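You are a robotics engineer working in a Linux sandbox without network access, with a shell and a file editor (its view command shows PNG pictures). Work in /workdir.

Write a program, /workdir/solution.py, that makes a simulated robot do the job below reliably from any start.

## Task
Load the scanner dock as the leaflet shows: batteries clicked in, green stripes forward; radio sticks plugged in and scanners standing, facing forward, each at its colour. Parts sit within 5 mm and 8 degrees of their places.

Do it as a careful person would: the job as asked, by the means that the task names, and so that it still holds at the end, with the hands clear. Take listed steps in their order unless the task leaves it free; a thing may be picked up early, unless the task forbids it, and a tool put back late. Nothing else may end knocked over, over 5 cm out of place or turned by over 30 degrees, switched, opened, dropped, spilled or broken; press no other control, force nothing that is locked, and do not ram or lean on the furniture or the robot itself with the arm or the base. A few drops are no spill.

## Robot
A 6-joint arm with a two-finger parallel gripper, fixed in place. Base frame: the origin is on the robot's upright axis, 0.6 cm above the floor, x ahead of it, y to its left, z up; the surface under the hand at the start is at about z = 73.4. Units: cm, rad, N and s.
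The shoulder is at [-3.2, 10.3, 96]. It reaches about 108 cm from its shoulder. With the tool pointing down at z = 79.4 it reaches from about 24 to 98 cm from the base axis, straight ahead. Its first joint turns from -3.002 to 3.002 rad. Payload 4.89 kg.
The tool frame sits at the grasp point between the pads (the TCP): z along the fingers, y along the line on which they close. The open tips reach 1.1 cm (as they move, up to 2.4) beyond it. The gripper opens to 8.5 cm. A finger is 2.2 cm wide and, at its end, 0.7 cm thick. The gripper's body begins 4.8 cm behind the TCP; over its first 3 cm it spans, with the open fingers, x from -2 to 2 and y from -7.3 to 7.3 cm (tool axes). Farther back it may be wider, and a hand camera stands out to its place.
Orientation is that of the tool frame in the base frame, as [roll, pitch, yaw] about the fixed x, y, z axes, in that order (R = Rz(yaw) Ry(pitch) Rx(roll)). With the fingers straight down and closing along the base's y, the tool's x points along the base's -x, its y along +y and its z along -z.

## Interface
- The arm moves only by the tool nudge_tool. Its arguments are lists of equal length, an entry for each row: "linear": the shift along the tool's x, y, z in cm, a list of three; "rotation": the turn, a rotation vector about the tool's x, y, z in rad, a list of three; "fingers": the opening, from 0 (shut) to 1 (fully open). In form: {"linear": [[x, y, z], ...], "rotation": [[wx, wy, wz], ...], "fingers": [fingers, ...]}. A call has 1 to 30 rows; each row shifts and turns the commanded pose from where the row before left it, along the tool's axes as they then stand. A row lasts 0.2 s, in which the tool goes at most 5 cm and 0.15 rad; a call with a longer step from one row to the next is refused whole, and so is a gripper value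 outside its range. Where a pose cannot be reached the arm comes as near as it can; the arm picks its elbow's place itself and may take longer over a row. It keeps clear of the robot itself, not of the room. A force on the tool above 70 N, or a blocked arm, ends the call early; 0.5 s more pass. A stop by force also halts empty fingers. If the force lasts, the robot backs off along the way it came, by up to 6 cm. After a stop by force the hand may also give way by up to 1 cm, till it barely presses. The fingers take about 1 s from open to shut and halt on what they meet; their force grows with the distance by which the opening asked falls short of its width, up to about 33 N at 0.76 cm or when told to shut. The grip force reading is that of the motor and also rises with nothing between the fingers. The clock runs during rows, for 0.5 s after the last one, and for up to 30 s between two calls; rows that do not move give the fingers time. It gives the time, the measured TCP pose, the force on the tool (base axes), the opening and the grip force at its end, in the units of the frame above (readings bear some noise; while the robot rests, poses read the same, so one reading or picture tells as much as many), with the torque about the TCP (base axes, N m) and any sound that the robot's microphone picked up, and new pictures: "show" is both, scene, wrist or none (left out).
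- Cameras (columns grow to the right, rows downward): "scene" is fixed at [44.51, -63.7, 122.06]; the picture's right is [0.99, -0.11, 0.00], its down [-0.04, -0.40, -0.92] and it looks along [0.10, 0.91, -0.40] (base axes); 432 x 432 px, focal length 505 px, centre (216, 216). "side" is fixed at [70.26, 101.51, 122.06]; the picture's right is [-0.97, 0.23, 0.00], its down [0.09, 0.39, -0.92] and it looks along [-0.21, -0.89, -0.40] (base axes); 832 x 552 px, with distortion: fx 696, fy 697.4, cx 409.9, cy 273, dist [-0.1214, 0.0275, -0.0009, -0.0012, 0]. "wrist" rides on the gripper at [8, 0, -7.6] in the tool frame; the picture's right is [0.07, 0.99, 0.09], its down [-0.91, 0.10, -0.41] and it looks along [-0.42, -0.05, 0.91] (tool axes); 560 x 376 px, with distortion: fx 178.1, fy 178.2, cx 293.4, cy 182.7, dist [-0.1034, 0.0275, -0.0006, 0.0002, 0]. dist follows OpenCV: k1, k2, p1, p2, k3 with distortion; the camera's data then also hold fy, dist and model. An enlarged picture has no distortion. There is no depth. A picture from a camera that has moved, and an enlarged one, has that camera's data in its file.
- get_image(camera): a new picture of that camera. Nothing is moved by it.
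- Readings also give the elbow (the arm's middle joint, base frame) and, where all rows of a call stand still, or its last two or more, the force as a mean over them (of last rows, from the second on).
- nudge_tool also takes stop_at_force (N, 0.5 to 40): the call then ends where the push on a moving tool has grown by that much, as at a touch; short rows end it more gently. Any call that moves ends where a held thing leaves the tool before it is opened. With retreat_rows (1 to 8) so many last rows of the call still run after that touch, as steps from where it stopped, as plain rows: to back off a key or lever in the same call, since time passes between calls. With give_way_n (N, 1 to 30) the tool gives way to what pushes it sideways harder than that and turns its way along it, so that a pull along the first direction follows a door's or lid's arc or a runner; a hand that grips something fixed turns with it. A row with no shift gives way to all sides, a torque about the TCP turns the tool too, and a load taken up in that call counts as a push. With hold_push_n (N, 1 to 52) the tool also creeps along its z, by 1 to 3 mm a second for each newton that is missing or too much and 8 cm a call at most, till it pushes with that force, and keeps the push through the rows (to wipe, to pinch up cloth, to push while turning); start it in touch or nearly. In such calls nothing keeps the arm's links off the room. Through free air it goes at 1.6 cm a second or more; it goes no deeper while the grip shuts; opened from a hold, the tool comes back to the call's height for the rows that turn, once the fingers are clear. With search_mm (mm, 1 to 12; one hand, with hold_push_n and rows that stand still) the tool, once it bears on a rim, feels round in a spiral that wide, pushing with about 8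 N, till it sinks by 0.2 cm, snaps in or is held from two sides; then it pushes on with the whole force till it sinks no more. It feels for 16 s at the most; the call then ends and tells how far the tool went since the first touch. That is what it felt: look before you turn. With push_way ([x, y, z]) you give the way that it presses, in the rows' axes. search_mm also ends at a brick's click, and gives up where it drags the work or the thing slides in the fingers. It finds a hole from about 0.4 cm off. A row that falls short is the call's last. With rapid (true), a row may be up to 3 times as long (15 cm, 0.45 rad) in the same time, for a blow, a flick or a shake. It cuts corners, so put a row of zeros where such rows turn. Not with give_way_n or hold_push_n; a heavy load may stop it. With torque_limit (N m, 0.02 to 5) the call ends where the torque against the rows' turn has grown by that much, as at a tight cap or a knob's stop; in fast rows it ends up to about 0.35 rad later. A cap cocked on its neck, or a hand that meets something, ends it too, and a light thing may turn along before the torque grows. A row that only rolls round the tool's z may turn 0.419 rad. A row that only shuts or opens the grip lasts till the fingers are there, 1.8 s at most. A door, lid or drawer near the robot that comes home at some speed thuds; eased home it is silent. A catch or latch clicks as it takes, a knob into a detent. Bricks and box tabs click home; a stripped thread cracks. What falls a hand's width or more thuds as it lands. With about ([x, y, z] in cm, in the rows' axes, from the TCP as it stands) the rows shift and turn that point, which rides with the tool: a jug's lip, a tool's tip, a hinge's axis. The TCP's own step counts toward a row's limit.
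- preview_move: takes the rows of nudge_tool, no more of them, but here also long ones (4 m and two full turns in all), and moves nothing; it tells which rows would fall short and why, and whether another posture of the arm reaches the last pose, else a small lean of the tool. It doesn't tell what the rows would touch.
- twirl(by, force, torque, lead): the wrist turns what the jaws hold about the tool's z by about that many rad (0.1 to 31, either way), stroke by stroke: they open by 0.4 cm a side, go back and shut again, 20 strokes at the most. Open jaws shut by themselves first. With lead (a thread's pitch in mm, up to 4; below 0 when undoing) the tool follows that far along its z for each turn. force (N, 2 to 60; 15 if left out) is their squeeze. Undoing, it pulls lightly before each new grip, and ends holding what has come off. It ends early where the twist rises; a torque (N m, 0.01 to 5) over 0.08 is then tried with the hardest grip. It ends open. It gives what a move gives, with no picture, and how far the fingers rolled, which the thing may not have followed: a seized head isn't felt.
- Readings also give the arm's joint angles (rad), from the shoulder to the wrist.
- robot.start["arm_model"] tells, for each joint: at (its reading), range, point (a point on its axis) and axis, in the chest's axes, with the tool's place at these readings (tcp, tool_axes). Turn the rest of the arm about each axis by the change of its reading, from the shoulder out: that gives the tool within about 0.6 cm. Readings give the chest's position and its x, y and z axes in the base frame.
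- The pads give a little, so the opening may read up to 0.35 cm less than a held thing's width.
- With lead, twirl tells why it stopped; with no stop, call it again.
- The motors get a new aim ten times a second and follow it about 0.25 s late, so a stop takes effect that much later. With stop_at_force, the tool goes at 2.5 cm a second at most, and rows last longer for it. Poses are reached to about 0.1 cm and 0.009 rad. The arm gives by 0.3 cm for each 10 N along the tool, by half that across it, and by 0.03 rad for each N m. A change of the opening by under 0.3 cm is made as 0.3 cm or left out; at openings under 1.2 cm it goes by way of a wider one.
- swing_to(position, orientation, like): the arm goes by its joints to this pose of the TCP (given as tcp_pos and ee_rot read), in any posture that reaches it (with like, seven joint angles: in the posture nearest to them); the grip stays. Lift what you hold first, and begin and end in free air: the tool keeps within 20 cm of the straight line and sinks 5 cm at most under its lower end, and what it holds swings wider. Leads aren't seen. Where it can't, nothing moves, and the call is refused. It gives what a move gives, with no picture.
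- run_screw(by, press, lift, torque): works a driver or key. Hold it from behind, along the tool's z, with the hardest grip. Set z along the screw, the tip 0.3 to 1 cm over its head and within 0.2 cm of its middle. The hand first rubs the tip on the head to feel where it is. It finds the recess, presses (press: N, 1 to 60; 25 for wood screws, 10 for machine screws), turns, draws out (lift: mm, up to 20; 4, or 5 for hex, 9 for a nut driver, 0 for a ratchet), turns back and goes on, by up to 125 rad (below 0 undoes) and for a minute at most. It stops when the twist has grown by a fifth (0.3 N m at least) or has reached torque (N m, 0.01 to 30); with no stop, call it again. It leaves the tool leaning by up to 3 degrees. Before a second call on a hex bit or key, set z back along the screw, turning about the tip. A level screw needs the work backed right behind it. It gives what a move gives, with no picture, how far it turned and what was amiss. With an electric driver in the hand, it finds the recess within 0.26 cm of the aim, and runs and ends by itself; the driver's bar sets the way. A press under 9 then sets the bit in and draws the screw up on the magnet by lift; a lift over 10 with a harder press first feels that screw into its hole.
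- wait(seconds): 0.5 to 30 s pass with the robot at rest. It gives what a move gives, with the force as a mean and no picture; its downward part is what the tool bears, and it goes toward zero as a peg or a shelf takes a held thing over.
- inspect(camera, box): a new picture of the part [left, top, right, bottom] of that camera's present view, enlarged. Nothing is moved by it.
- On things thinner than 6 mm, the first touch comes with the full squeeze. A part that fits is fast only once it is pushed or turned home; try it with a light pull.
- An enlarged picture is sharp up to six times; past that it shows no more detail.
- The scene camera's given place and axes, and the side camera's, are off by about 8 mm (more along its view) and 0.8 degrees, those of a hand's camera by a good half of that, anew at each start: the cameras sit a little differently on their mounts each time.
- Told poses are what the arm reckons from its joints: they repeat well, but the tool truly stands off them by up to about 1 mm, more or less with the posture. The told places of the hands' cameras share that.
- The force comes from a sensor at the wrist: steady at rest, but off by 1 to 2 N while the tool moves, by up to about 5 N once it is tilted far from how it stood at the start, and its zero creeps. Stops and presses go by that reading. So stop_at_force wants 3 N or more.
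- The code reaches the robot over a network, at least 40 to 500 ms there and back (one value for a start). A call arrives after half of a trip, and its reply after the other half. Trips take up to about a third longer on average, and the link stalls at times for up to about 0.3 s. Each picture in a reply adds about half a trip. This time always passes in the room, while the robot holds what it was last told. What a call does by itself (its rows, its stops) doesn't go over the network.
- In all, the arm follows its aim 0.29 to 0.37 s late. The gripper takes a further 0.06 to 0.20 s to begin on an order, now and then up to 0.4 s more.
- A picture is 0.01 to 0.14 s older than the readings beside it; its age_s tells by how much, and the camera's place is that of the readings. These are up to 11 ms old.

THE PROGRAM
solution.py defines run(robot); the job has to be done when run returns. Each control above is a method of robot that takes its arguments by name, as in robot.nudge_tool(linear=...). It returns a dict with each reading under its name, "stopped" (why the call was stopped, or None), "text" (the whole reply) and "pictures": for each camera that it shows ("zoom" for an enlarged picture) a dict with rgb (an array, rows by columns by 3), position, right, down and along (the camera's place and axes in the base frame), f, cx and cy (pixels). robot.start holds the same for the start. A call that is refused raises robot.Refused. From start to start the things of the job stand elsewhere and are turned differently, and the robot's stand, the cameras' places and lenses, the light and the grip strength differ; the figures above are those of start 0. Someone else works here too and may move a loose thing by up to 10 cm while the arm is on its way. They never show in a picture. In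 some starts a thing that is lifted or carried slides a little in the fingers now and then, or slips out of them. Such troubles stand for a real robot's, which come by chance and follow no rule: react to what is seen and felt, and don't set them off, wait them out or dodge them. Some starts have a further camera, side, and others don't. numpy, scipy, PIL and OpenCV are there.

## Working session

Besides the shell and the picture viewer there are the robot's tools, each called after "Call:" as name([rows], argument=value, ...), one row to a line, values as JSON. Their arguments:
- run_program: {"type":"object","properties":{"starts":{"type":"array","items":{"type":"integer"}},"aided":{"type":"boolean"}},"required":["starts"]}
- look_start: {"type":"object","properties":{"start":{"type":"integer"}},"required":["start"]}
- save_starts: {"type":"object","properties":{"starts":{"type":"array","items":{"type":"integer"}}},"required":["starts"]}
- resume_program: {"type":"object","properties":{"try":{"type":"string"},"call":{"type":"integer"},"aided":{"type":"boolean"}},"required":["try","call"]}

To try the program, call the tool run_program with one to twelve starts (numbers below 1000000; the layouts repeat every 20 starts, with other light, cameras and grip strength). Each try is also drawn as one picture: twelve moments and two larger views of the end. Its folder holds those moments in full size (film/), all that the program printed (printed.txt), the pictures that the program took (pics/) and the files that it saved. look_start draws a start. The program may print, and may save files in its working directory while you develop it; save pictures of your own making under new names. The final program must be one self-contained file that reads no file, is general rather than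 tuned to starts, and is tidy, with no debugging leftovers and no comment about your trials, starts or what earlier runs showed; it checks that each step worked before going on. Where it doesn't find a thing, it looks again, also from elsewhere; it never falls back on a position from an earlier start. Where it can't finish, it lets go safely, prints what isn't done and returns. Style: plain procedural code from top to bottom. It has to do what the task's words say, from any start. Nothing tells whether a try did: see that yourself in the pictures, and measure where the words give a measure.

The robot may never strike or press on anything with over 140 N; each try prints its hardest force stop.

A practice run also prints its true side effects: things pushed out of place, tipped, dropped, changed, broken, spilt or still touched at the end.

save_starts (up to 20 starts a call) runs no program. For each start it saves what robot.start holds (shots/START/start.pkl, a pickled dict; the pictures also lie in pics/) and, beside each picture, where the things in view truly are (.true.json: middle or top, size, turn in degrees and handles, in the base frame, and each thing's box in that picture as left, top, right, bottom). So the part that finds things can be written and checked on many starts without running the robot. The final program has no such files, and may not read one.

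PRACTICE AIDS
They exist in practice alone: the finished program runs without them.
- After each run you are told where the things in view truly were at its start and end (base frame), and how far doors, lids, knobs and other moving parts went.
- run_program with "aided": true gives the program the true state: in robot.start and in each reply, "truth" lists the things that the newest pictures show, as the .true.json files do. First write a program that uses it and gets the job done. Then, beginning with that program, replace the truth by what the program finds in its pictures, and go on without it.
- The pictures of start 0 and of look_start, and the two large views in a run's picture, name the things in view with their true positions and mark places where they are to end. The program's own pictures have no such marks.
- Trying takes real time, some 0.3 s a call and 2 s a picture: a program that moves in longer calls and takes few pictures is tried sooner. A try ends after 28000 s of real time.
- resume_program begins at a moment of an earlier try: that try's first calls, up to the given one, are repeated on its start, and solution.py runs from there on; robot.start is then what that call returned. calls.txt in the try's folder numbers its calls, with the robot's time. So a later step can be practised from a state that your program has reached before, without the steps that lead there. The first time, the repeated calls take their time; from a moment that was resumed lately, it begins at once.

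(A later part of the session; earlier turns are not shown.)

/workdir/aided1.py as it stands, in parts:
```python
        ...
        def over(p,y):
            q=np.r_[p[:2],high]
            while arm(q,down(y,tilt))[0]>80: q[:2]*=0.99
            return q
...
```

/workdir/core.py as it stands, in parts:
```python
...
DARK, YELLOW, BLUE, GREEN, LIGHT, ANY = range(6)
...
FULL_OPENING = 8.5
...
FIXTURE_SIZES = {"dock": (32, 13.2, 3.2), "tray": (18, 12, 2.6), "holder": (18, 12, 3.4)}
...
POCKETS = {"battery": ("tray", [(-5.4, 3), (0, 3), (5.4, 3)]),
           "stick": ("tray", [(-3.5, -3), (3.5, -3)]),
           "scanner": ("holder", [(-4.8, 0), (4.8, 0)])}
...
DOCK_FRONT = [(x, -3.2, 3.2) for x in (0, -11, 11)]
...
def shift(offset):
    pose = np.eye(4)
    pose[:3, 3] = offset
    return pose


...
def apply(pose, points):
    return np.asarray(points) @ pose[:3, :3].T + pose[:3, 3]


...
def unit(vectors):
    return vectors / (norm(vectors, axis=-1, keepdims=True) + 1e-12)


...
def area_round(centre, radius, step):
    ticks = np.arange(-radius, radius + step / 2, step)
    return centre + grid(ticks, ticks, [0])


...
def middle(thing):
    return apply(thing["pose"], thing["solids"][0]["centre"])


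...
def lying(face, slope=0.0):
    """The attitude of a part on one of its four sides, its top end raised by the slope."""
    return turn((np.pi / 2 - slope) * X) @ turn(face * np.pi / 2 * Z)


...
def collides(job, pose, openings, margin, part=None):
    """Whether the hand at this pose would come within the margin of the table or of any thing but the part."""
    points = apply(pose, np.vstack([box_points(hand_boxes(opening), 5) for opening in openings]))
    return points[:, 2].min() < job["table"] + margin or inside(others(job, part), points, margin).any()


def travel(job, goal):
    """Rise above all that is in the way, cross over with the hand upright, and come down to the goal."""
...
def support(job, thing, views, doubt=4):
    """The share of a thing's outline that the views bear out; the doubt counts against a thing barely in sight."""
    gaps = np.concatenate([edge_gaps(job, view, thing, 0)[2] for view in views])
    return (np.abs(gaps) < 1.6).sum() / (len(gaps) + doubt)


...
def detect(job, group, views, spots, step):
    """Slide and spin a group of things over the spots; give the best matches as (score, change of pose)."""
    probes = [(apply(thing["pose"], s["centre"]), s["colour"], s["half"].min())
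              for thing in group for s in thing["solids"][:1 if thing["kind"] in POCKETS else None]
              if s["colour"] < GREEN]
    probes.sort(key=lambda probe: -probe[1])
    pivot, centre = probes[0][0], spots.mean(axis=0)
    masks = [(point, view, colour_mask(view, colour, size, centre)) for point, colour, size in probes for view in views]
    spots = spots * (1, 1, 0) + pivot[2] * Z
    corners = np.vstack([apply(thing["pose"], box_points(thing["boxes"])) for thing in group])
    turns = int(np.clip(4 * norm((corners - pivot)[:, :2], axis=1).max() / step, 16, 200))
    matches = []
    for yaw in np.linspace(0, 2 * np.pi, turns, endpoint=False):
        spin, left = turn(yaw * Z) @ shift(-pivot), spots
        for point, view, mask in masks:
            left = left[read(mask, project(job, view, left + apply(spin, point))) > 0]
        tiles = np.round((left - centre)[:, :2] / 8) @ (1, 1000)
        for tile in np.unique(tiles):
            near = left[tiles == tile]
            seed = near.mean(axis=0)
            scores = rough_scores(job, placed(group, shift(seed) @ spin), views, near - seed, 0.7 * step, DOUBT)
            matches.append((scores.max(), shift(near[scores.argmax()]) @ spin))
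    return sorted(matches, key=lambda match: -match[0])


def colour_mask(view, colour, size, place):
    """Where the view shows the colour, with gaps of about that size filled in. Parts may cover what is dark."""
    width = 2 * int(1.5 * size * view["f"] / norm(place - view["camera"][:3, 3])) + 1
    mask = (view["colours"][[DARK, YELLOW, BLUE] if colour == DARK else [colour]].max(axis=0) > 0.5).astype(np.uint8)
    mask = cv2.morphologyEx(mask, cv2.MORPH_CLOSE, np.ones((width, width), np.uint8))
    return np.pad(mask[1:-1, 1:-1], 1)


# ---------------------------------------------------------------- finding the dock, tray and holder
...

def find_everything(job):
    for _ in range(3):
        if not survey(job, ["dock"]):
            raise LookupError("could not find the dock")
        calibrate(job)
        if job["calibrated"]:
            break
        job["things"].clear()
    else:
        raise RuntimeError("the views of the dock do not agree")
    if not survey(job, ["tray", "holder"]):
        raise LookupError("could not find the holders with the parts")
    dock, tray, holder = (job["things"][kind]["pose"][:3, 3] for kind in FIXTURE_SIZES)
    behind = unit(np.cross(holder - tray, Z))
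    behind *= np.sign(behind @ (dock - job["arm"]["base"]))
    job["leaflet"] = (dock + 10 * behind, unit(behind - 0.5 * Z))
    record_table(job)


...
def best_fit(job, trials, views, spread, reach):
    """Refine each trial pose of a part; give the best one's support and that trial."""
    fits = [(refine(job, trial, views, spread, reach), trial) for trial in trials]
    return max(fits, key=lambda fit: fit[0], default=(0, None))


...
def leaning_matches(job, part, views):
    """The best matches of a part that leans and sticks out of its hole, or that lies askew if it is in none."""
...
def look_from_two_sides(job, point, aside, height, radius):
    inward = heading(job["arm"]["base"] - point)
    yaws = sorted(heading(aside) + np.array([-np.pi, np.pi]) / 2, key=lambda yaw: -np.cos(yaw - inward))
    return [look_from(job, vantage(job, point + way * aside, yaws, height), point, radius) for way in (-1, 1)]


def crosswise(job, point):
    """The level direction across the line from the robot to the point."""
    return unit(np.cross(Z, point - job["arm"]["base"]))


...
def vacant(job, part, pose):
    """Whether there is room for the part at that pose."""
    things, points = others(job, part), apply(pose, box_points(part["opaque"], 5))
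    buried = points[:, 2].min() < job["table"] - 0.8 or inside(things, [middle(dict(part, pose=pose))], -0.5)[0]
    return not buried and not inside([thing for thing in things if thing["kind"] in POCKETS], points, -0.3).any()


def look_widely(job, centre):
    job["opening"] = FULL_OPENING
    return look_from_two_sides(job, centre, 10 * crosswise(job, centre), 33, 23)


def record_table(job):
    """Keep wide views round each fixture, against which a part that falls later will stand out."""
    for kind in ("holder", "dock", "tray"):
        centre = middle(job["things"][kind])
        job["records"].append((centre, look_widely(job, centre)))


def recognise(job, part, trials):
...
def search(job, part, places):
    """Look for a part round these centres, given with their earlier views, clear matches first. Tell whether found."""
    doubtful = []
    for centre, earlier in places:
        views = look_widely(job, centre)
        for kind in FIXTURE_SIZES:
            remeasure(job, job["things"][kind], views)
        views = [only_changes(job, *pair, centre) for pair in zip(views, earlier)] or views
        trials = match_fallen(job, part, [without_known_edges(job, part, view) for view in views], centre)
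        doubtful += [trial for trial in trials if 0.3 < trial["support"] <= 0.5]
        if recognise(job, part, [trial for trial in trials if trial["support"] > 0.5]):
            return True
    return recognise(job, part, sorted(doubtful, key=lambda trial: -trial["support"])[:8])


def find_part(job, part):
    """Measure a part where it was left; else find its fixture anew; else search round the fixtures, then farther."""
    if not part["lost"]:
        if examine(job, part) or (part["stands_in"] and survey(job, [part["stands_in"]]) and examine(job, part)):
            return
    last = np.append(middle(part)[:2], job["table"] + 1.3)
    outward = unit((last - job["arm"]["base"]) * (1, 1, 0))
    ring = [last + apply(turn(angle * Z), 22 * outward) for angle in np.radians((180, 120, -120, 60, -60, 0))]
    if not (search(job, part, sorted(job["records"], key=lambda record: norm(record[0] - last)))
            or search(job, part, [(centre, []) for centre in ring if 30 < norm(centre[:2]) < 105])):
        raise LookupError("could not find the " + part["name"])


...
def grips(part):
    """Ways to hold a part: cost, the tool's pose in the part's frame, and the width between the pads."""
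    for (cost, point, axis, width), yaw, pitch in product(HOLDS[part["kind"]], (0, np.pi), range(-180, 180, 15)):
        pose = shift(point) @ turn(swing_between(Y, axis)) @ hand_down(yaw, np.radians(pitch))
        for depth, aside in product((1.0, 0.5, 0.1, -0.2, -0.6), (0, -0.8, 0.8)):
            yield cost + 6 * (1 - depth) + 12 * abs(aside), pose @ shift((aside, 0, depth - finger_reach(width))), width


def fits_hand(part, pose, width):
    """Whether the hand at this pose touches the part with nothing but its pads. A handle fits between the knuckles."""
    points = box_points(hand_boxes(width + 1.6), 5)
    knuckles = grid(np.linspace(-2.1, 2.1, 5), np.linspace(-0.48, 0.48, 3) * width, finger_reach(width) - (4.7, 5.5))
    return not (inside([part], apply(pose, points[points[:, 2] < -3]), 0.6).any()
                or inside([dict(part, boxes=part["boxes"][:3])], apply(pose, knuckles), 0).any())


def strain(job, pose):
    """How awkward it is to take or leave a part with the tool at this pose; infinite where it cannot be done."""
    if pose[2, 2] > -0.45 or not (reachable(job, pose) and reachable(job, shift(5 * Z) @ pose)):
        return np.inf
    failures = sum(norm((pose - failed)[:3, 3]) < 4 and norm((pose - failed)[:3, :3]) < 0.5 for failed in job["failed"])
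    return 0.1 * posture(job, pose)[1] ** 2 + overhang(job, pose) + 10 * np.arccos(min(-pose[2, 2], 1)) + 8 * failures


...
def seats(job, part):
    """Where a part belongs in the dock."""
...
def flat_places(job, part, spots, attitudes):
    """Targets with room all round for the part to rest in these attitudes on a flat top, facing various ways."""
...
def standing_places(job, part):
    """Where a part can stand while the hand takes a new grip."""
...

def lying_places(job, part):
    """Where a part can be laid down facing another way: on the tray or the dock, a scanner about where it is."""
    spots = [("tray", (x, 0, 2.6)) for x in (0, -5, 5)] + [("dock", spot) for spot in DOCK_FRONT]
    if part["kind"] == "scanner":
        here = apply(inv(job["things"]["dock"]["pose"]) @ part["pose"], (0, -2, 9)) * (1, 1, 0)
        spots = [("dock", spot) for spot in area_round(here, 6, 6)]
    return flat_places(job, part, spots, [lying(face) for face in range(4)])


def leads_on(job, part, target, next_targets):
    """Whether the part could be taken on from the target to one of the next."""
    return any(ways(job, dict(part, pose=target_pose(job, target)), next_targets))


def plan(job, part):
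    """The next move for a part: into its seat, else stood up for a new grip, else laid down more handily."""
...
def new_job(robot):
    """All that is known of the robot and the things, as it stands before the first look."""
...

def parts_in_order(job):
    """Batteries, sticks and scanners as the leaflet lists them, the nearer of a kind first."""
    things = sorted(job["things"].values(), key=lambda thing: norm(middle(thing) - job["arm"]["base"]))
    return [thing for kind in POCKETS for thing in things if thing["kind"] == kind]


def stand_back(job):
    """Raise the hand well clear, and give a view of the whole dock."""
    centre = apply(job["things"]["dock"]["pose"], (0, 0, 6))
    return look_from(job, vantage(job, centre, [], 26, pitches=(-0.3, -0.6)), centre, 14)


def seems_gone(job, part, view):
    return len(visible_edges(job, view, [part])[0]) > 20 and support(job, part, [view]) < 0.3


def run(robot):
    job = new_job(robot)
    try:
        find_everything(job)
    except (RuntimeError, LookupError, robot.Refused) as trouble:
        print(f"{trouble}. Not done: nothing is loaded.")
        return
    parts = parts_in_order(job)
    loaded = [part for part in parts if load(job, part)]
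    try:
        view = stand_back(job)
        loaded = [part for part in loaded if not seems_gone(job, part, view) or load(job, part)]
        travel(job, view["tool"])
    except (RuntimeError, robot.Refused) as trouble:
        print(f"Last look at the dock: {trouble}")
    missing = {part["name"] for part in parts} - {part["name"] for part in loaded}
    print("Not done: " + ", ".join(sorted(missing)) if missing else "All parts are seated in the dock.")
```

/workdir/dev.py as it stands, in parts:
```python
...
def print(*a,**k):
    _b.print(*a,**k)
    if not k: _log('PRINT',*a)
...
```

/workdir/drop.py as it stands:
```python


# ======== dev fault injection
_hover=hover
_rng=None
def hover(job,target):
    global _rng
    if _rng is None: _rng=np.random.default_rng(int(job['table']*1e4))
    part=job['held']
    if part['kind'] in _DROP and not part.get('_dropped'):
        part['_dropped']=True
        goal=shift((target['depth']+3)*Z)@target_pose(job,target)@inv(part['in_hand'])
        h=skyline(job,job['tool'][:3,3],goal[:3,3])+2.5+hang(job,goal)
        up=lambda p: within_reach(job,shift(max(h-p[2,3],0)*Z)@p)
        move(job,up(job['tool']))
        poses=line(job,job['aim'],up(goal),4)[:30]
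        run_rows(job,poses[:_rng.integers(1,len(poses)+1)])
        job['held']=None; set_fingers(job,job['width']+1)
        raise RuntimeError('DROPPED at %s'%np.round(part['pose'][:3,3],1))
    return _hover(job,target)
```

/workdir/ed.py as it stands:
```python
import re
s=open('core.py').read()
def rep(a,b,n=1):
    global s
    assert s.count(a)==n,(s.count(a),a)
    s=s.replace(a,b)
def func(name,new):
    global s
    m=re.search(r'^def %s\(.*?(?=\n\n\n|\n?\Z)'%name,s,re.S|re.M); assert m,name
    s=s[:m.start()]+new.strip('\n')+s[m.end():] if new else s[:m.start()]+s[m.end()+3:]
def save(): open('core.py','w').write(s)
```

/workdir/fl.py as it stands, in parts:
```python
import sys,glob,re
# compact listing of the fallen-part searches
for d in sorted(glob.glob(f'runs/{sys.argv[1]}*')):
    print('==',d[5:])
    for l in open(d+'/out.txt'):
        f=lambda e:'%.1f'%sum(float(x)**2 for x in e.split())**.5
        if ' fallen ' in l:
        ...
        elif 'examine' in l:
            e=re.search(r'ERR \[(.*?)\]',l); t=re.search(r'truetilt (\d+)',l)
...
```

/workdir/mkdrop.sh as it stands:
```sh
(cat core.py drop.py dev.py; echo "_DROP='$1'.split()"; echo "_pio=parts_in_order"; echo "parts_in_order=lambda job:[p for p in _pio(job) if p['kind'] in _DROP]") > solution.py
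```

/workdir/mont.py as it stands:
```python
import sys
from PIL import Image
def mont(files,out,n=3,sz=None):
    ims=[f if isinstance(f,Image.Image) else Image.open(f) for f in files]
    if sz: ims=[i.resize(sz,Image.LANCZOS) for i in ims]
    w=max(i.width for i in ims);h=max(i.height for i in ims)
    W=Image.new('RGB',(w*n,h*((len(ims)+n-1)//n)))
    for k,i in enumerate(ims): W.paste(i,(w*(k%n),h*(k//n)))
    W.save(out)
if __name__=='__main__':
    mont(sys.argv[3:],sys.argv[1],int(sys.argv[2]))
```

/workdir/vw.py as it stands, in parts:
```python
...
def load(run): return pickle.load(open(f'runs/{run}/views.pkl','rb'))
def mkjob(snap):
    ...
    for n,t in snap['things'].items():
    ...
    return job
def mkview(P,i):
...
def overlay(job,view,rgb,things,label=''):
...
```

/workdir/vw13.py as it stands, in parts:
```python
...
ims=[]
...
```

View /workdir/v.png

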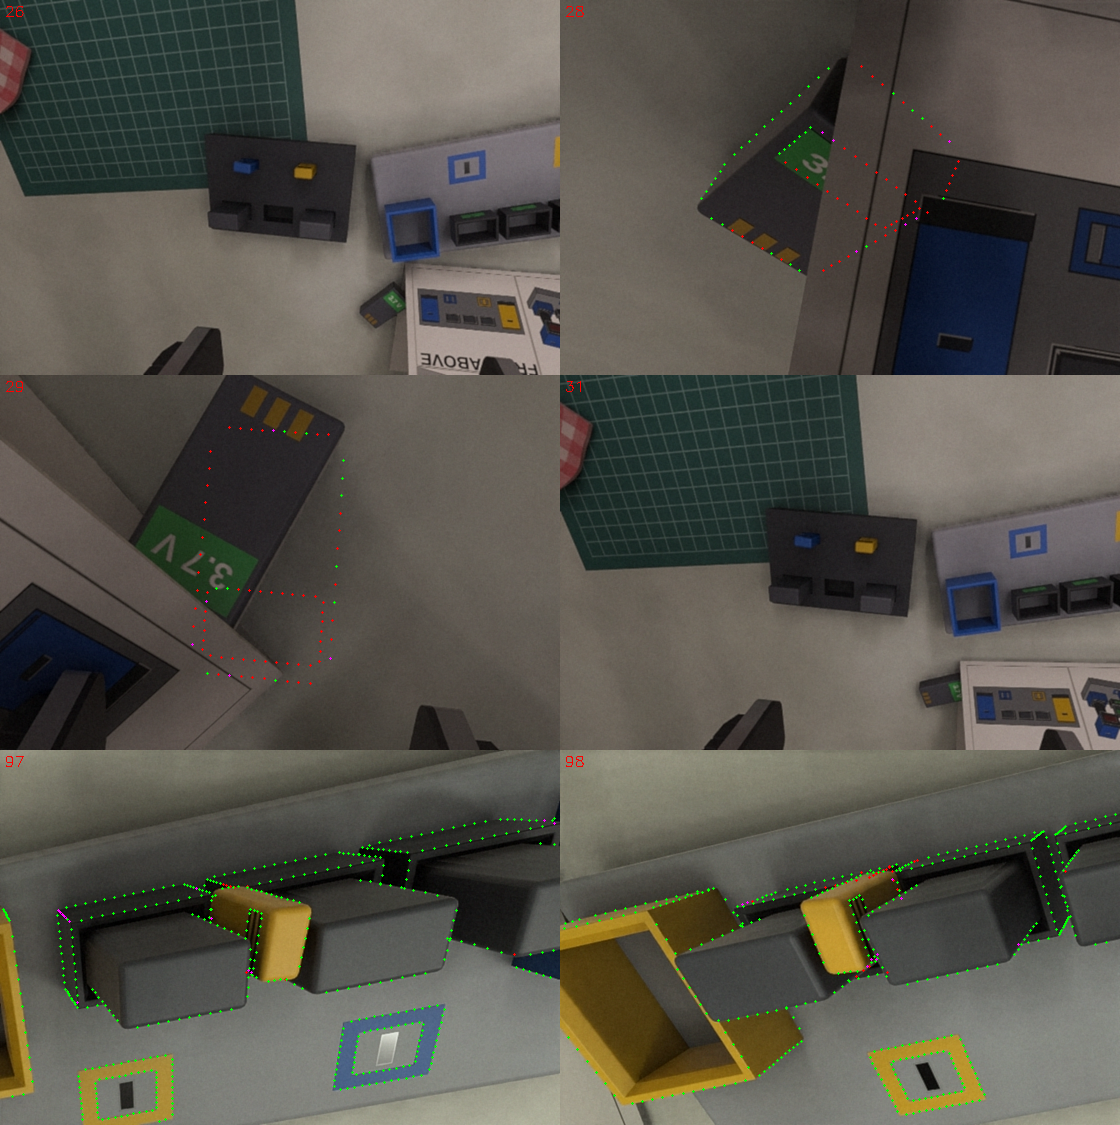

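```bash
cd /workdir && cp core.py core_035.py; sh mkdrop.sh "scanner"; python -c "import solution"; awk 'length>120' core.py
```

```text
(no output)
```

Call:
run_program(starts=[105,103,107,112,118,120], aided=true)

```text
start 105: the program ran to its end; ended at 1227 s after 307 calls; force stops 0; side effects: wj scanner blue on the floor; wj scanner blue was dropped, not set down; wj scanner yellow was dropped, not set down; picture: runs/035_start105/film.png
truly, at the start (base frame, cm): scanner dock middle [60.1, 35.7, 78.0], turned -97.0 degrees; yellow stocktake scanner middle [60.1, 68.8, 83.3], turned -89.0 degrees; blue stocktake scanner middle [60.3, 59.2, 83.3], turned -89.0 degrees; scanner battery middle [64.4, 13.3, 78.6], turned 95.0 degrees; scanner battery middle [64.9, 7.9, 78.6], turned -82.0 degrees; scanner battery middle [65.4, 2.5, 78.6], turned 95.0 degrees; yellow radio stick middle [59.2, 3.8, 77.8], turned 100.0 degrees; blue radio stick middle [58.6, 10.8, 77.8], turned 95.0 degrees
truly, at the end (base frame, cm): scanner dock middle [60.0, 35.7, 78.0], turned -97.0 degrees; yellow stocktake scanner middle [71.3, 50.6, 79.9], turned -180.0 degrees; blue stocktake scanner middle [17.9, 31.8, 3.3], turned -17.0 degrees; scanner battery middle [64.4, 13.3, 78.6], turned 95.0 degrees; scanner battery middle [64.9, 7.9, 78.6], turned -82.0 degrees; scanner battery middle [65.4, 2.5, 78.6], turned 95.0 degrees; yellow radio stick middle [59.2, 3.8, 77.8], turned 100.0 degrees; blue radio stick middle [58.6, 10.8, 77.8], turned 95.0 degrees; battery holder middle [61.9, 7.6, 76.0], turned -85.0 degrees; scanner dock leaflet middle [84.4, 43.1, 88.0], turned -89.0 degrees; scanner holder middle [62.2, 64.1, 76.4], turned -89.0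 degrees
blue scanner: DROPPED at [61.5 39.2 93.8]
could not find the blue scanner
yellow scanner: DROPPED at [62.1 59.5 87.7]
could not find the yellow scanner
Not done: blue scanner, yellow scanner

start 103: the program ran to its end; ended at 591 s after 235 calls; force stops 0; side effects: none; picture: runs/035_start103/film.png
truly, at the start (base frame, cm): scanner dock middle [69.3, 12.9, 76.6], turned -78.0 degrees; yellow stocktake scanner middle [72.3, 38.6, 81.9], turned -97.0 degrees; blue stocktake scanner middle [73.5, 48.1, 81.9], turned -97.0 degrees; scanner battery middle [71.5, -12.1, 77.2], turned 101.0 degrees; scanner battery middle [72.2, -17.4, 77.2], turned -83.0 degrees; scanner battery middle [72.9, -22.8, 77.2], turned 97.0 degrees; yellow radio stick middle [66.7, -21.7, 76.4], turned 97.0 degrees; blue radio stick middle [65.8, -14.7, 76.4], turned 97.0 degrees
truly, at the end (base frame, cm): scanner dock middle [69.3, 12.9, 76.6], turned -78.0 degrees; yellow stocktake scanner middle [66.8, 25.1, 84.5], turned -77.0 degrees; blue stocktake scanner middle [72.1, 0.8, 84.5], turned -78.0 degrees; scanner battery middle [71.5, -12.1, 77.2], turned 101.0 degrees; scanner battery middle [72.2, -17.4, 77.2], turned -83.0 degrees; scanner battery middle [72.9, -22.8, 77.2], turned 97.0 degrees; yellow radio stick middle [66.7, -21.7, 76.4], turned 97.0 degrees; blue radio stick middle [65.8, -14.7, 76.4], turned 97.0 degrees; scanner dock leaflet middle [93.1, 1.9, 86.6], turned -89.0 degrees; battery holder middle [69.2, -17.8, 74.6], turned -83.0 degrees
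yellow scanner: it slid too far in the fingers
yellow scanner: DROPPED at [70.2 28.8 92.3]
yellow scanner: it slipped out of the fingers
blue scanner: DROPPED at [74.  16.5 95.1]
All parts are seated in the dock.

start 107: the program ran to its end; ended at 723 s after 226 calls; force stops 0; side effects: none; picture: runs/035_start107/film.png
truly, at the start (base frame, cm): scanner dock middle [59.3, -35.8, 77.9], turned -141.0 degrees; yellow stocktake scanner middle [90.3, -13.8, 83.1], turned -157.0 degrees; blue stocktake scanner middle [81.4, -17.5, 83.1], turned -157.0 degrees; scanner battery middle [41.1, -54.7, 78.5], turned -144.0 degrees; scanner battery middle [36.9, -58.0, 78.5], turned -143.0 degrees; scanner battery middle [32.7, -61.4, 78.5], turned 39.0 degrees; yellow radio stick middle [35.9, -51.2, 77.6], turned -141.0 degrees; blue radio stick middle [30.4, -55.5, 77.6], turned -141.0 degrees
truly, at the end (base frame, cm): scanner dock middle [59.3, -35.8, 77.9], turned -141.0 degrees; yellow stocktake scanner middle [69.0, -28.0, 85.7], turned -141.0 degrees; blue stocktake scanner middle [76.1, -17.1, 79.4], turned -175.0 degrees; scanner battery middle [41.1, -54.7, 78.5], turned -144.0 degrees; scanner battery middle [36.9, -58.0, 78.5], turned -143.0 degrees; scanner battery middle [32.7, -61.4, 78.5], turned 39.0 degrees; yellow radio stick middle [35.9, -51.2, 77.6], turned -141.0 degrees; blue radio stick middle [30.4, -55.5, 77.6], turned -141.0 degrees; scanner dock leaflet middle [70.8, -57.2, 87.9], turned -140.0 degrees; battery holder middle [35.0, -55.7, 75.9], turned -141.0 degrees
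blue scanner: DROPPED at [ 76.4 -24.2  93.5]
found no way to bring the blue scanner to its seat
yellow scanner: DROPPED at [ 88.2 -17.6  86.7]
yellow scanner: it slipped out of the fingers
Not done: blue scanner

start 112: the program ran to its end; ended at 393 s after 200 calls; force stops 0; side effects: none; picture: runs/035_start112/film.png
truly, at the start (base frame, cm): scanner dock middle [66.9, 11.9, 77.8], turned -91.0 degrees; yellow stocktake scanner middle [64.3, 48.2, 83.0], turned -113.0 degrees; blue stocktake scanner middle [60.6, 39.3, 83.0], turned -113.0 degrees; scanner battery middle [63.7, -10.9, 78.4], turned 91.0 degrees; scanner battery middle [63.7, -16.3, 78.4], turned -89.0 degrees; scanner battery middle [63.8, -21.7, 78.4], turned 91.0 degrees; yellow radio stick middle [57.8, -19.9, 77.5], turned 91.0 degrees; blue radio stick middle [57.7, -12.9, 77.5], turned -87.0 degrees
truly, at the end (base frame, cm): scanner dock middle [66.9, 11.9, 77.8], turned -91.0 degrees; yellow stocktake scanner middle [67.3, 24.3, 85.6], turned -91.0 degrees; blue stocktake scanner middle [66.8, -0.4, 85.6], turned -92.0 degrees; scanner battery middle [63.7, -10.9, 78.4], turned 91.0 degrees; scanner battery middle [63.7, -16.3, 78.4], turned -89.0 degrees; scanner battery middle [63.8, -21.7, 78.4], turned 91.0 degrees; yellow radio stick middle [57.8, -19.9, 77.5], turned 91.0 degrees; blue radio stick middle [57.7, -12.9, 77.5], turned -87.0 degrees; scanner dock leaflet middle [87.9, 16.8, 87.8], turned -96.0 degrees; battery holder middle [60.7, -16.3, 75.8], turned -89.0 degrees; scanner holder middle [64.4, 43.4, 76.2], turned -114.0 degrees
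blue scanner: DROPPED at [69.  -0.6 93.6]
yellow scanner: DROPPED at [68.9 28.1 84.1]
All parts are seated in the dock.

start 118: the program ran to its end; ended at 365 s after 189 calls; force stops 0; side effects: none; picture: runs/035_start118/film.png
truly, at the start (base frame, cm): scanner dock middle [65.5, 30.2, 76.8], turned -88.0 degrees; yellow stocktake scanner middle [65.4, 67.4, 82.1], turned -91.0 degrees; blue stocktake scanner middle [65.3, 57.8, 82.1], turned -91.0 degrees; scanner battery middle [66.3, 4.7, 77.4], turned 85.0 degrees; scanner battery middle [65.8, -0.7, 77.4], turned -95.0 degrees; scanner battery middle [65.3, -6.0, 77.4], turned 85.0 degrees; yellow radio stick middle [60.1, 3.4, 76.6], turned 85.0 degrees; blue radio stick middle [59.5, -3.6, 76.6], turned 85.0 degrees; battery holder middle [62.8, -0.4, 74.8], turned -95.0 degrees
truly, at the end (base frame, cm): scanner dock middle [65.5, 30.2, 76.8], turned -88.0 degrees; yellow stocktake scanner middle [65.3, 42.6, 84.7], turned -88.0 degrees; blue stocktake scanner middle [66.0, 17.8, 84.7], turned -89.0 degrees; scanner battery middle [66.3, 4.7, 77.4], turned 85.0 degrees; scanner battery middle [65.8, -0.7, 77.4], turned -95.0 degrees; scanner battery middle [65.3, -6.1, 77.4], turned 85.0 degrees; yellow radio stick middle [60.2, 3.4, 76.6], turned 85.0 degrees; blue radio stick middle [59.5, -3.6, 76.6], turned 85.0 degrees; scanner dock leaflet middle [89.6, 22.2, 86.8], turned -92.0 degrees; battery holder middle [62.8, -0.4, 74.8], turned -95.0 degrees
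blue scanner: DROPPED at [68.  25.8 92.5]
yellow scanner: DROPPED at [67.5 53.2 83. ]
All parts are seated in the dock.

start 120: the program ran to its end; ended at 347 s after 133 calls; force stops 0; side effects: none; picture: runs/035_start120/film.png
truly, at the start (base frame, cm): scanner dock middle [66.6, 19.4, 77.7], turned 99.0 degrees; yellow stocktake scanner middle [63.1, 44.9, 83.0], turned -94.0 degrees; blue stocktake scanner middle [63.9, 54.5, 83.0], turned -94.0 degrees; scanner battery middle [63.5, -6.0, 78.3], turned 94.0 degrees; scanner battery middle [63.9, -11.4, 78.3], turned -86.0 degrees; scanner battery middle [64.3, -16.8, 78.3], turned 94.0 degrees; yellow radio stick middle [58.1, -15.3, 77.5], turned 94.0 degrees; blue radio stick middle [57.6, -8.4, 77.5], turned 94.0 degrees; scanner holder middle [65.5, 49.5, 76.1], turned -94.0 degrees
truly, at the end (base frame, cm): scanner dock middle [66.6, 19.4, 77.7], turned 99.0 degrees; yellow stocktake scanner middle [64.2, 44.5, 80.1], turned -88.0 degrees; blue stocktake scanner middle [64.6, 31.6, 85.6], turned 99.0 degrees; scanner battery middle [63.5, -6.0, 78.3], turned 94.0 degrees; scanner battery middle [63.9, -11.4, 78.3], turned -86.0 degrees; scanner battery middle [64.3, -16.8, 78.3], turned 94.0 degrees; yellow radio stick middle [58.1, -15.3, 77.5], turned 94.0 degrees; blue radio stick middle [57.6, -8.4, 77.5], turned 94.0 degrees; scanner dock leaflet middle [88.3, 26.4, 87.7], turned -85.0 degrees; battery holder middle [60.9, -11.6, 75.7], turned -86.0 degrees; scanner holder middle [65.6, 49.6, 76.1], turned -94.0 degrees
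yellow scanner: DROPPED at [65.7 34.1 93.5]
found no way to bring the yellow scanner to its seat
blue scanner: DROPPED at [65.4 47.4 86.6]
Not done: yellow scanner
```

```bash
cd /workdir; python fl.py 035 | grep -v -E "recorded|All parts" | cut -c1-110 | awk '/== 035_start105/{s=1} /== 035_start107/{s=0} !(s && $1+0>130 && $1+0<620)' | head -60
```

```text
== 035_start103
128.6 PRINT yellow scanner: it slid too far in the fingers
153.4 PRINT yellow scanner: DROPPED at [70.2 28.8 92.3]
 158.3 fallen pic29 ['0.37/5.7/t89', '0.35/4.5/t89', '0.34/4.4/t89'] 32
 172.8 fallen pic31 [] 34
 184.0 fallen pic33 [] 36
 257.8 fallen pic41 ['0.49/16.7/t89', '0.42/17.1/t89', '0.42/15.7/t89'] 216
 292.1 fallen pic43 ['0.79/0.2/t89', '0.58/2.4/t89', '0.55/3.2/t89'] 369
372.7 PRINT yellow scanner: it slipped out of the fingers
 379.6 fallen pic49 [] 378
 387.3 fallen pic51 ['0.83/0.1/t86', '0.63/1.4/t86', '0.54/5.3/t86'] 448
496.0 PRINT blue scanner: DROPPED at [74.  16.5 95.1]
 500.0 fallen pic66 ['0.73/0.1/t0', '0.39/1.9/t0', '0.36/2.4/t0'] 556
== 035_start105
 639.9 fallen pic69 ['0.55/0.3/t88', '0.45/2.2/t88', '0.41/2.2/t88'] 1101
 699.1 fallen pic73 ['0.41/23.1/t88', '0.38/25.8/t88', '0.35/22.7/t88'] 1140
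 887.1 fallen pic91 ['0.49/3.4/t88', '0.48/9.7/t88', '0.48/0.6/t88'] 1426
 921.6 fallen pic93 ['0.35/6.3/t88', '0.33/5.8/t88', '0.32/5.3/t88'] 1450
 951.3 fallen pic95 ['0.50/1.5/t88', '0.47/0.5/t88', '0.41/0.8/t88'] 1790
 986.7 fallen pic97 ['0.45/66.1/t88', '0.39/60.8/t88', '0.39/64.5/t88'] 1798
1003.2 fallen pic99 ['0.38/3.2/t88', '0.36/1.9/t88', '0.35/1.4/t88'] 1969
1199.8 PRINT could not find the yellow scanner
1226.5 PRINT Not done: blue scanner, yellow scanner
== 035_start107
107.0 PRINT blue scanner: DROPPED at [ 76.4 -24.2  93.5]
 112.4 fallen pic23 ['0.76/0.0/t81', '0.57/0.9/t81', '0.52/1.6/t81'] 163
147.1 PRINT found no way to bring the blue scanner to its seat
189.4 PRINT yellow scanner: DROPPED at [ 88.2 -17.6  86.7]
 194.8 fallen pic31 ['0.43/8.7/t86', '0.42/5.7/t86', '0.42/7.4/t86'] 193
 221.8 fallen pic33 ['0.32/12.3/t86', '0.32/15.0/t86', '0.31/7.2/t86'] 213
 249.9 fallen pic35 [] 215
 382.1 fallen pic49 ['0.84/0.1/t86', '0.47/2.6/t86', '0.45/3.2/t86'] 501
435.6 PRINT yellow scanner: it slipped out of the fingers
 442.5 fallen pic55 ['0.49/4.2/t86', '0.35/10.7/t86', '0.35/2.2/t86'] 517
 462.4 fallen pic57 ['0.43/5.0/t86', '0.41/7.8/t86', '0.35/4.1/t86'] 551
 498.7 fallen pic59 [] 553
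 635.6 fallen pic73 ['0.81/0.1/t86', '0.53/0.7/t86', '0.51/4.0/t86'] 784
723.3 PRINT Not done: blue scanner
== 035_start112
105.7 PRINT blue scanner: DROPPED at [69.  -0.6 93.6]
 131.7 fallen pic30 ['0.52/1.0/t110', '0.49/3.0/t110', '0.49/1.0/t110'] 219
305.7 PRINT yellow scanner: DROPPED at [68.9 28.1 84.1]
 309.5 fallen pic50 [] 252
 316.6 fallen pic52 ['0.78/0.1/t86', '0.57/1.5/t86', '0.56/11.1/t86'] 280
== 035_start118
97.6 PRINT blue scanner: DROPPED at [68.  25.8 92.5]
 101.5 fallen pic22 [] 14
 109.1 fallen pic24 ['0.74/0.2/t97', '0.64/11.2/t97', '0.55/11.4/t97'] 48
274.5 PRINT yellow scanner: DROPPED at [67.5 53.2 83. ]
 281.4 fallen pic44 ['0.79/0.1/t86', '0.43/2.3/t86', '0.42/3.7/t86'] 97
== 035_start120
123.4 PRINT yellow scanner: DROPPED at [65.7 34.1 93.5]
 129.4 fallen pic23 ['0.80/0.1/t81', '0.53/1.9/t81', '0.53/1.2/t81'] 154
164.1 PRINT found no way to bring the yellow scanner to its seat
216.3 PRINT blue scanner: DROPPED at [65.4 47.4 86.6]
 222.3 fallen pic31 ['0.44/2.0/t1', '0.37/1.6/t1', '0.36/6.8/t1'] 281
 261.3 fallen pic33 ['0.27/15.5/t1', '0.24/15.4/t1', '0.22/21.7/t1'] 304
 291.3 fallen pic35 [] 306
346.1 PRINT Not done: yellow scanner
```

```bash
cd /workdir && python fs2.py; python - <<'EOF'
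import subprocess
from PIL import Image
import sys; sys.argv=['x']
from vw import *
ims=[]
for run,i in (('103',29),('103',43),('107',31),('107',49),('105',69),('105',71),('107',23),('120',23),('120',25)):
    P=load('035_start'+run); ims.append(overlay(None,None,P[i][0]['rgb'],[],f'{run}:{i}'))
mont(ims,'v.png',3)
EOF
```

```text
83
```

View /workdir/v.png

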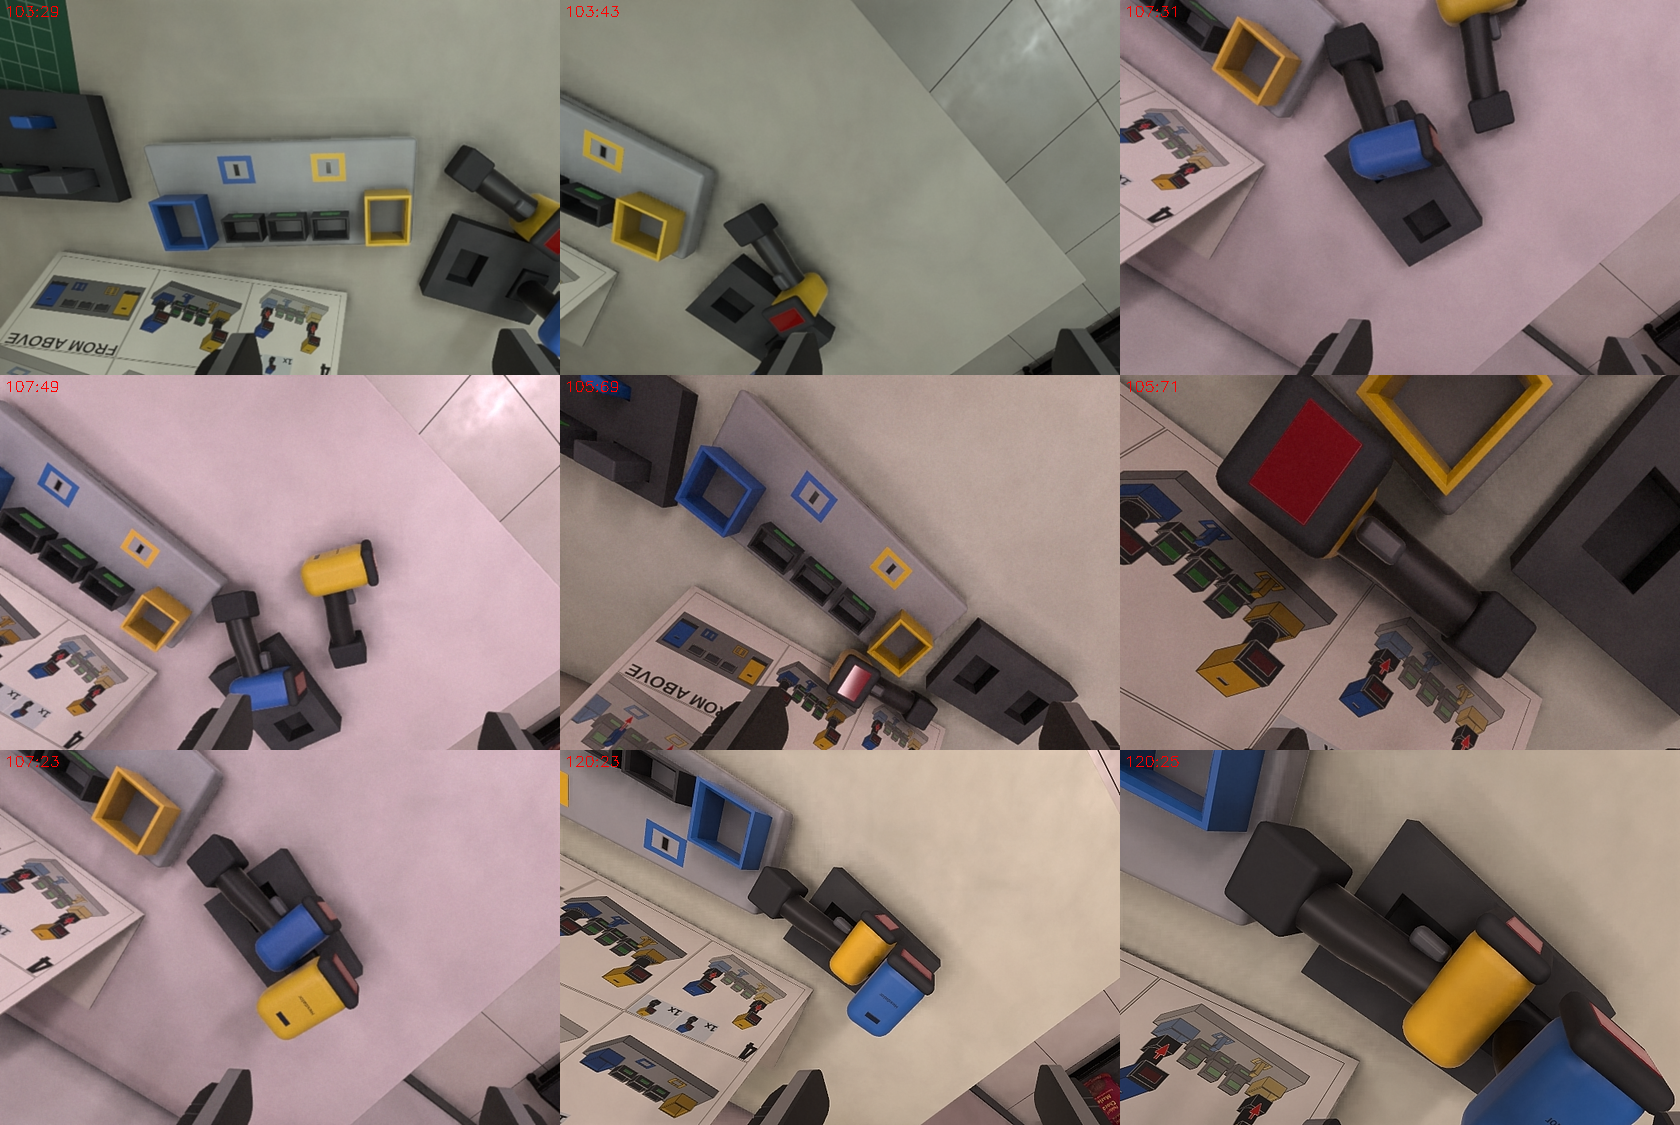

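```bash
cd /workdir && grep -m2 -A1 "pic69 " runs/035_start105/out.txt | tail -1 | cut -c1-200; python - <<'EOF'
import sys; sys.argv=['x']
from vw import *
import time
P=load('035_start105'); job=mkjob(P[71][1]); part=job['things']['yellow scanner']; V=[mkview(P,70),mkview(P,71)]
s,t=C.best_fit(job,[dict(part)]+C.leaning_matches(job,part,V),V,C.FREE,.6); print(s,C.support(job,t,V,C.DOUBT),C.vacant(job,part,t['pose']),C.apply(t['pose'],(0,-2.08,7.95)),C.middle(job['things']['blue scanner']))
for run,i,name in (('107',26,'blue scanner'),('107',-1,'blue scanner'),('120',26,'yellow scanner'),('120',-1,'yellow scanner')):
    P=load('035_start'+run); job=mkjob(P[i][1]); part=job['things'][name]
    goals=C.seats(job,part); st=C.standing_places(job,part); st2=[t for t in st if C.leads_on(job,part,t,goals)]
    G=[(c,g,w) for c,g,w in C.grips(part) if C.strain(job,part['pose']@g)<np.inf and C.fits_hand(part,part['pose']@g,w)]
    G2=[x for x in G if not C.collides(job,part['pose']@x[1],(x[2],x[2]+1.2),.1,part)]
    print(run,i,np.round(part['pose'][2,:3],2),len(goals),len(st),len(st2),len(G),len(G2),sorted({w for _,_,w in G2}),len(C.lying_places(job,part)),end=' ')
    try: r=C.plan(job,part); print(r[1],r[3]['fixture'],r[3]['depth'])
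    except LookupError as e: print(e)
EOF
```

```text
 673.5 examine yellow scanner False True pic71 sup[0.34, '..', 0.83] [71.03 50.57 80.01] yaw 175.4 tilt 88.9 ERR [-0.27 -0.03  0.11] yaw -4.6 truetilt 88 seat 13.48 1.921
0.8259860788863109 0.7623126338329764 False [71.3434728  50.62226012 79.94600746] [74.99024666 40.94112741 80.32195332]
107 26 [0.99 0.   0.14] 1 6 6 324 221 [3.3, 4.8] 9 found no way to bring the blue scanner to its seat
107 -1 [0.99 0.   0.14] 1 6 6 324 97 [3.3, 4.8] 10 3.3 dock 3.4
120 26 [ 0.99 -0.01  0.14] 1 6 6 324 224 [3.3, 4.8] 5 found no way to bring the yellow scanner to its seat
120 -1 [ 0.99 -0.01  0.14] 1 6 6 324 48 [3.3, 4.8] 7 3.3 dock 3.4
```

```bash
cd /workdir && cat > e18.py <<'EOF'
from ed import *
rep('''for s in thing["solids"][:1 if thing["kind"] in POCKETS else None]''','''for s in thing["solids"][:None if thing is group[0] else 1]''')
func('colour_mask','''
def colour_mask(view, colour, size, place):
    """Where a solid of that colour and size may be in the view. Parts may cover what is dark, and a rim a colour."""
    radius = size * view["f"] / norm(place - view["camera"][:3, 3])
    mask = (view["colours"][[DARK, YELLOW, BLUE] if colour == DARK else [colour]].max(axis=0) > 0.5).astype(np.uint8)
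    grow, shrink = (np.ones((2 * int(share * radius) + 1,) * 2) for share in (1.5, 1.5 if colour == DARK else 0.9))
    return np.pad(cv2.erode(cv2.dilate(mask, grow), shrink)[1:-1, 1:-1], 1)
''')
func('look_widely','''
def look_widely(job, centre, height):
    job["opening"] = FULL_OPENING
    return look_from_two_sides(job, centre, 10 * crosswise(job, centre), height, 0.7 * height)
''')
func('record_table','''
def record_table(job):
    """Keep wide views round each fixture, against which a part that falls later will stand out."""
    for kind, height in (("holder", 44), ("dock", 33), ("tray", 33)):
        centre = middle(job["things"][kind]) - 4 * backwards(job)
        job["records"].append((centre, height, look_widely(job, centre, height)))
''')
rep('''    for centre, earlier in places:
        views = look_widely(job, centre)
''','''    for centre, height, earlier in places:
        views = look_widely(job, centre, height)
''')
rep('''"""Look for a part round these centres, given with their earlier views, clear matches first. Tell whether found."""''','''"""Look for a part in these places (centre, height, earlier views), clear matches first. Tell whether found."""''')
rep('''            or search(job, part, [(centre, []) for centre in ring if 30 < norm(centre[:2]) < 105])):
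''','''            or search(job, part, [(centre, 36, []) for centre in ring if 30 < norm(centre[:2]) < 105])):
        part["pose"], part["stands_in"], part["lost"] = shift(last * (1, 1, 0)), None, True
''')
rep('''    dock, tray, holder = (job["things"][kind]["pose"][:3, 3] for kind in FIXTURE_SIZES)
    behind = unit(np.cross(holder - tray, Z))
    behind *= np.sign(behind @ (dock - job["arm"]["base"]))
    job["leaflet"] = (dock + 10 * behind, unit(behind - 0.5 * Z))
''','''    job["leaflet"] = (job["things"]["dock"]["pose"][:3, 3] + 10 * backwards(job), unit(backwards(job) - 0.5 * Z))
''')
rep('''def find_everything(job):''','''def backwards(job):
    """The level direction across the row of fixtures, away from the robot."""
    dock, tray, holder = (job["things"][kind]["pose"][:3, 3] for kind in FIXTURE_SIZES)
    across = unit(np.cross(holder - tray, Z))
    return across * np.sign(across @ (dock - job["arm"]["base"]))


def find_everything(job):''')
func('lying_places','''
def lying_places(job, part):
    """Where a part can be laid down facing another way: on the tray or the dock, a scanner on the table nearby."""
    spots = [("tray", (x, 0, 2.6)) for x in (0, -5, 5)] + [("dock", spot) for spot in DOCK_FRONT]
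    if part["kind"] == "scanner":
        near = area_round(apply(part["pose"], (0, -2, 9)) - 8 * backwards(job), 8, 8)
        spots = [("dock", spot * (1, 1, 0)) for spot in apply(inv(job["things"]["dock"]["pose"]), near)]
    return flat_places(job, part, spots, [lying(face) for face in range(4)])
''')
func('parts_in_order','''
def load_all(job, kind):
    """Load the parts of a kind, the nearer first, and give those left over. One that fails is tried again last."""
    parts = [thing for thing in job["things"].values() if thing["kind"] == kind]
    parts.sort(key=lambda part: norm(middle(part) - job["arm"]["base"]))
    failed = [part for part in parts if not load(job, part)]
    return [part["name"] for part in failed if not load(job, part)]
''')
func('run','''
def run(robot):
    job = new_job(robot)
    try:
        find_everything(job)
    except (RuntimeError, LookupError, robot.Refused) as trouble:
        print(f"{trouble}. Not done: nothing is loaded.")
        return
    missing = load_all(job, "battery") + load_all(job, "stick") + load_all(job, "scanner")
    loaded = [thing for thing in job["things"].values() if thing["kind"] in POCKETS and thing["name"] not in missing]
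    try:
        view = stand_back(job)
        missing += [part["name"] for part in loaded if seems_gone(job, part, view) and not load(job, part)]
        travel(job, view["tool"])
    except (RuntimeError, robot.Refused) as trouble:
        print(f"Last look at the dock: {trouble}")
    print("Not done: " + ", ".join(missing) if missing else "All parts are seated in the dock.")
''')
save()
EOF
python e18.py; cat > mkdrop.sh <<'EOF'
(cat core.py drop.py dev.py; echo "_DROP='$1'.split()"; echo "_la=load_all"; echo "load_all=lambda job,kind:_la(job,kind) if kind in '${2:-$1}' else []") > solution.py
EOF
export OMP_NUM_THREADS=1 OPENBLAS_NUM_THREADS=1; timeout 560 python chk13.py scanner
```

```text
MISS 103:29 scanner h4.5 t89 9s 6.6/0.37/h13.9/t5 6.1/0.37/h13.6/t4 5.9/0.37/h13.5/t4
ok  103:51 scanner h2.5 t86 11s 0.1/0.83/h2.8/t86 1.1/0.48/h5.0/t75 3.3/0.46/h4.7/t93
ok  103:66 scanner h13.7 t0 94s 0.1/0.74/h19.3/t0 1.9/0.40/h17.6/t1 7.2/0.40/h13.1/t5
MISS 105:67 scanner h5.1 t88 73s 4.2/0.40/h7.4/t63 2.8/0.39/h8.9/t68 4.0/0.38/h13.1/t31
ok  107:23 scanner h5.7 t81 34s 0.1/0.74/h6.5/t81 1.6/0.52/h8.9/t72 0.8/0.48/h5.9/t85
MISS 107:31 scanner h2.6 t86 5s 2.5/0.42/h2.6/t86 2.3/0.38/h5.0/t70 3.2/0.36/h4.7/t87
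MISS 107:55 scanner h2.6 t86 5s 5.2/0.36/h8.3/t68 6.1/0.35/h9.3/t66 12.5/0.29/h5.3/t71
ok  112:30 scanner h6.9 t110 31s 1.0/0.52/h6.0/t108 1.4/0.50/h6.4/t108 1.0/0.49/h4.9/t108
top3 112:52 scanner h2.5 t86 6s 1.9/0.48/h3.8/t90 2.9/0.44/h4.0/t95 0.9/0.42/h2.6/t88
ok  118:24 scanner h3.9 t97 10s 0.2/0.75/h3.1/t98 1.1/0.54/h2.8/t90 1.5/0.51/h3.2/t83
MISS 118:44 scanner h2.7 t86 5s 2.4/0.50/h4.8/t87 2.6/0.43/h4.7/t87 3.9/0.43/h8.1/t69
ok  120:23 scanner h5.7 t81 28s 0.1/0.80/h6.5/t81 1.2/0.52/h8.4/t74 1.5/0.52/h6.5/t98
MISS 120:31 scanner h16.9 t1 48s 2.1/0.44/h22.3/t24 1.6/0.36/h21.7/t27 1.8/0.36/h20.7/t27
```

```bash
cd /workdir && python vw13.py 112:52#2 118:44#0 107:31#0 105:67#0
```

```text
(no output)
```

View /workdir/v.png

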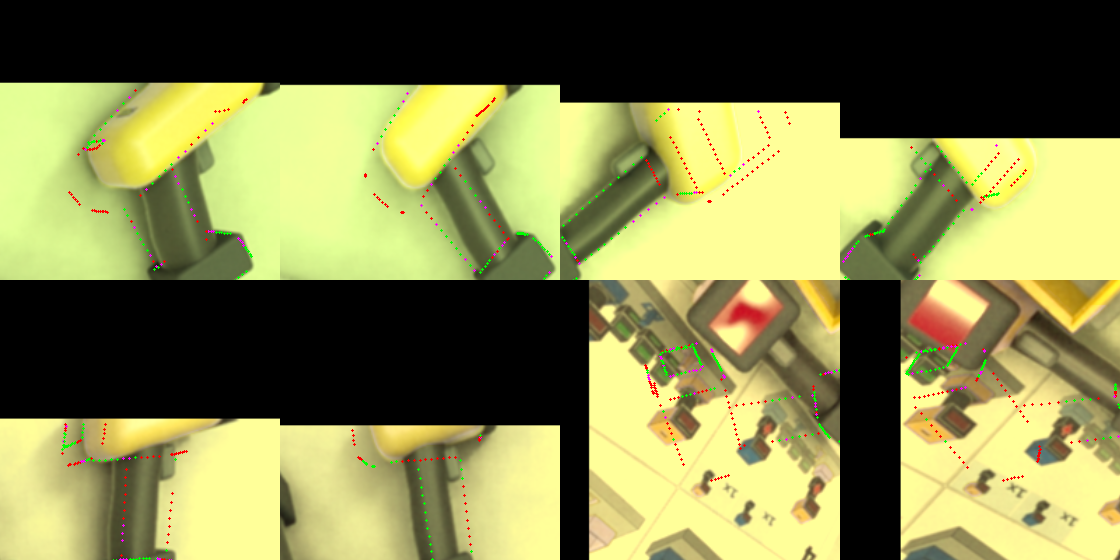

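```bash
cd /workdir && cat > e19.py <<'EOF'
from ed import *
rep('''    masks = [(point, view, colour_mask(view, colour, size, centre)) for point, colour, size in probes for view in views]
''','''    masks = [(point, view, colour_mask(view, colour, size, centre, beyond_edge=colour == DARK and point is not pivot))
             for point, colour, size in probes for view in views]
''')
rep('''def colour_mask(view, colour, size, place):''','''def colour_mask(view, colour, size, place, beyond_edge):''')
rep('''shrink)[1:-1, 1:-1], 1)''','''shrink)[1:-1, 1:-1], 1, constant_values=beyond_edge)''')
save()
EOF
python e19.py; export OMP_NUM_THREADS=1 OPENBLAS_NUM_THREADS=1; timeout 560 python chk13.py scanner | cut -c1-60; cat core.py dev.py > solution.py; awk 'length>120' core.py; cp core.py core_036.py
```

```text
MISS 103:29 scanner h4.5 t89 16s 5.9/0.38/h13.5/t4 6.6/0.37/
ok  103:51 scanner h2.5 t86 30s 0.1/0.83/h2.8/t86 1.4/0.62/h
ok  103:66 scanner h13.7 t0 100s 0.1/0.74/h19.3/t0 1.9/0.40/
MISS 105:67 scanner h5.1 t88 122s 11.3/0.37/h7.6/t127 3.8/0.
ok  107:23 scanner h5.7 t81 34s 0.1/0.74/h6.5/t81 1.6/0.52/h
MISS 107:31 scanner h2.6 t86 14s 8.3/0.39/h2.1/t88 8.6/0.38/
MISS 107:55 scanner h2.6 t86 11s 5.2/0.36/h8.3/t68 5.4/0.35/
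ok  112:30 scanner h6.9 t110 71s 1.0/0.52/h6.0/t108 1.0/0.49
ok  112:52 scanner h2.5 t86 16s 0.1/0.78/h2.8/t87 1.5/0.57/h
ok  118:24 scanner h3.9 t97 17s 0.2/0.75/h3.1/t98 11.2/0.64/
ok  118:44 scanner h2.7 t86 10s 0.1/0.79/h3.0/t86 2.6/0.44/h
ok  120:23 scanner h5.7 t81 27s 0.1/0.80/h6.5/t81 1.2/0.52/h
MISS 120:31 scanner h16.9 t1 44s 2.1/0.44/h22.3/t24 1.6/0.36
```

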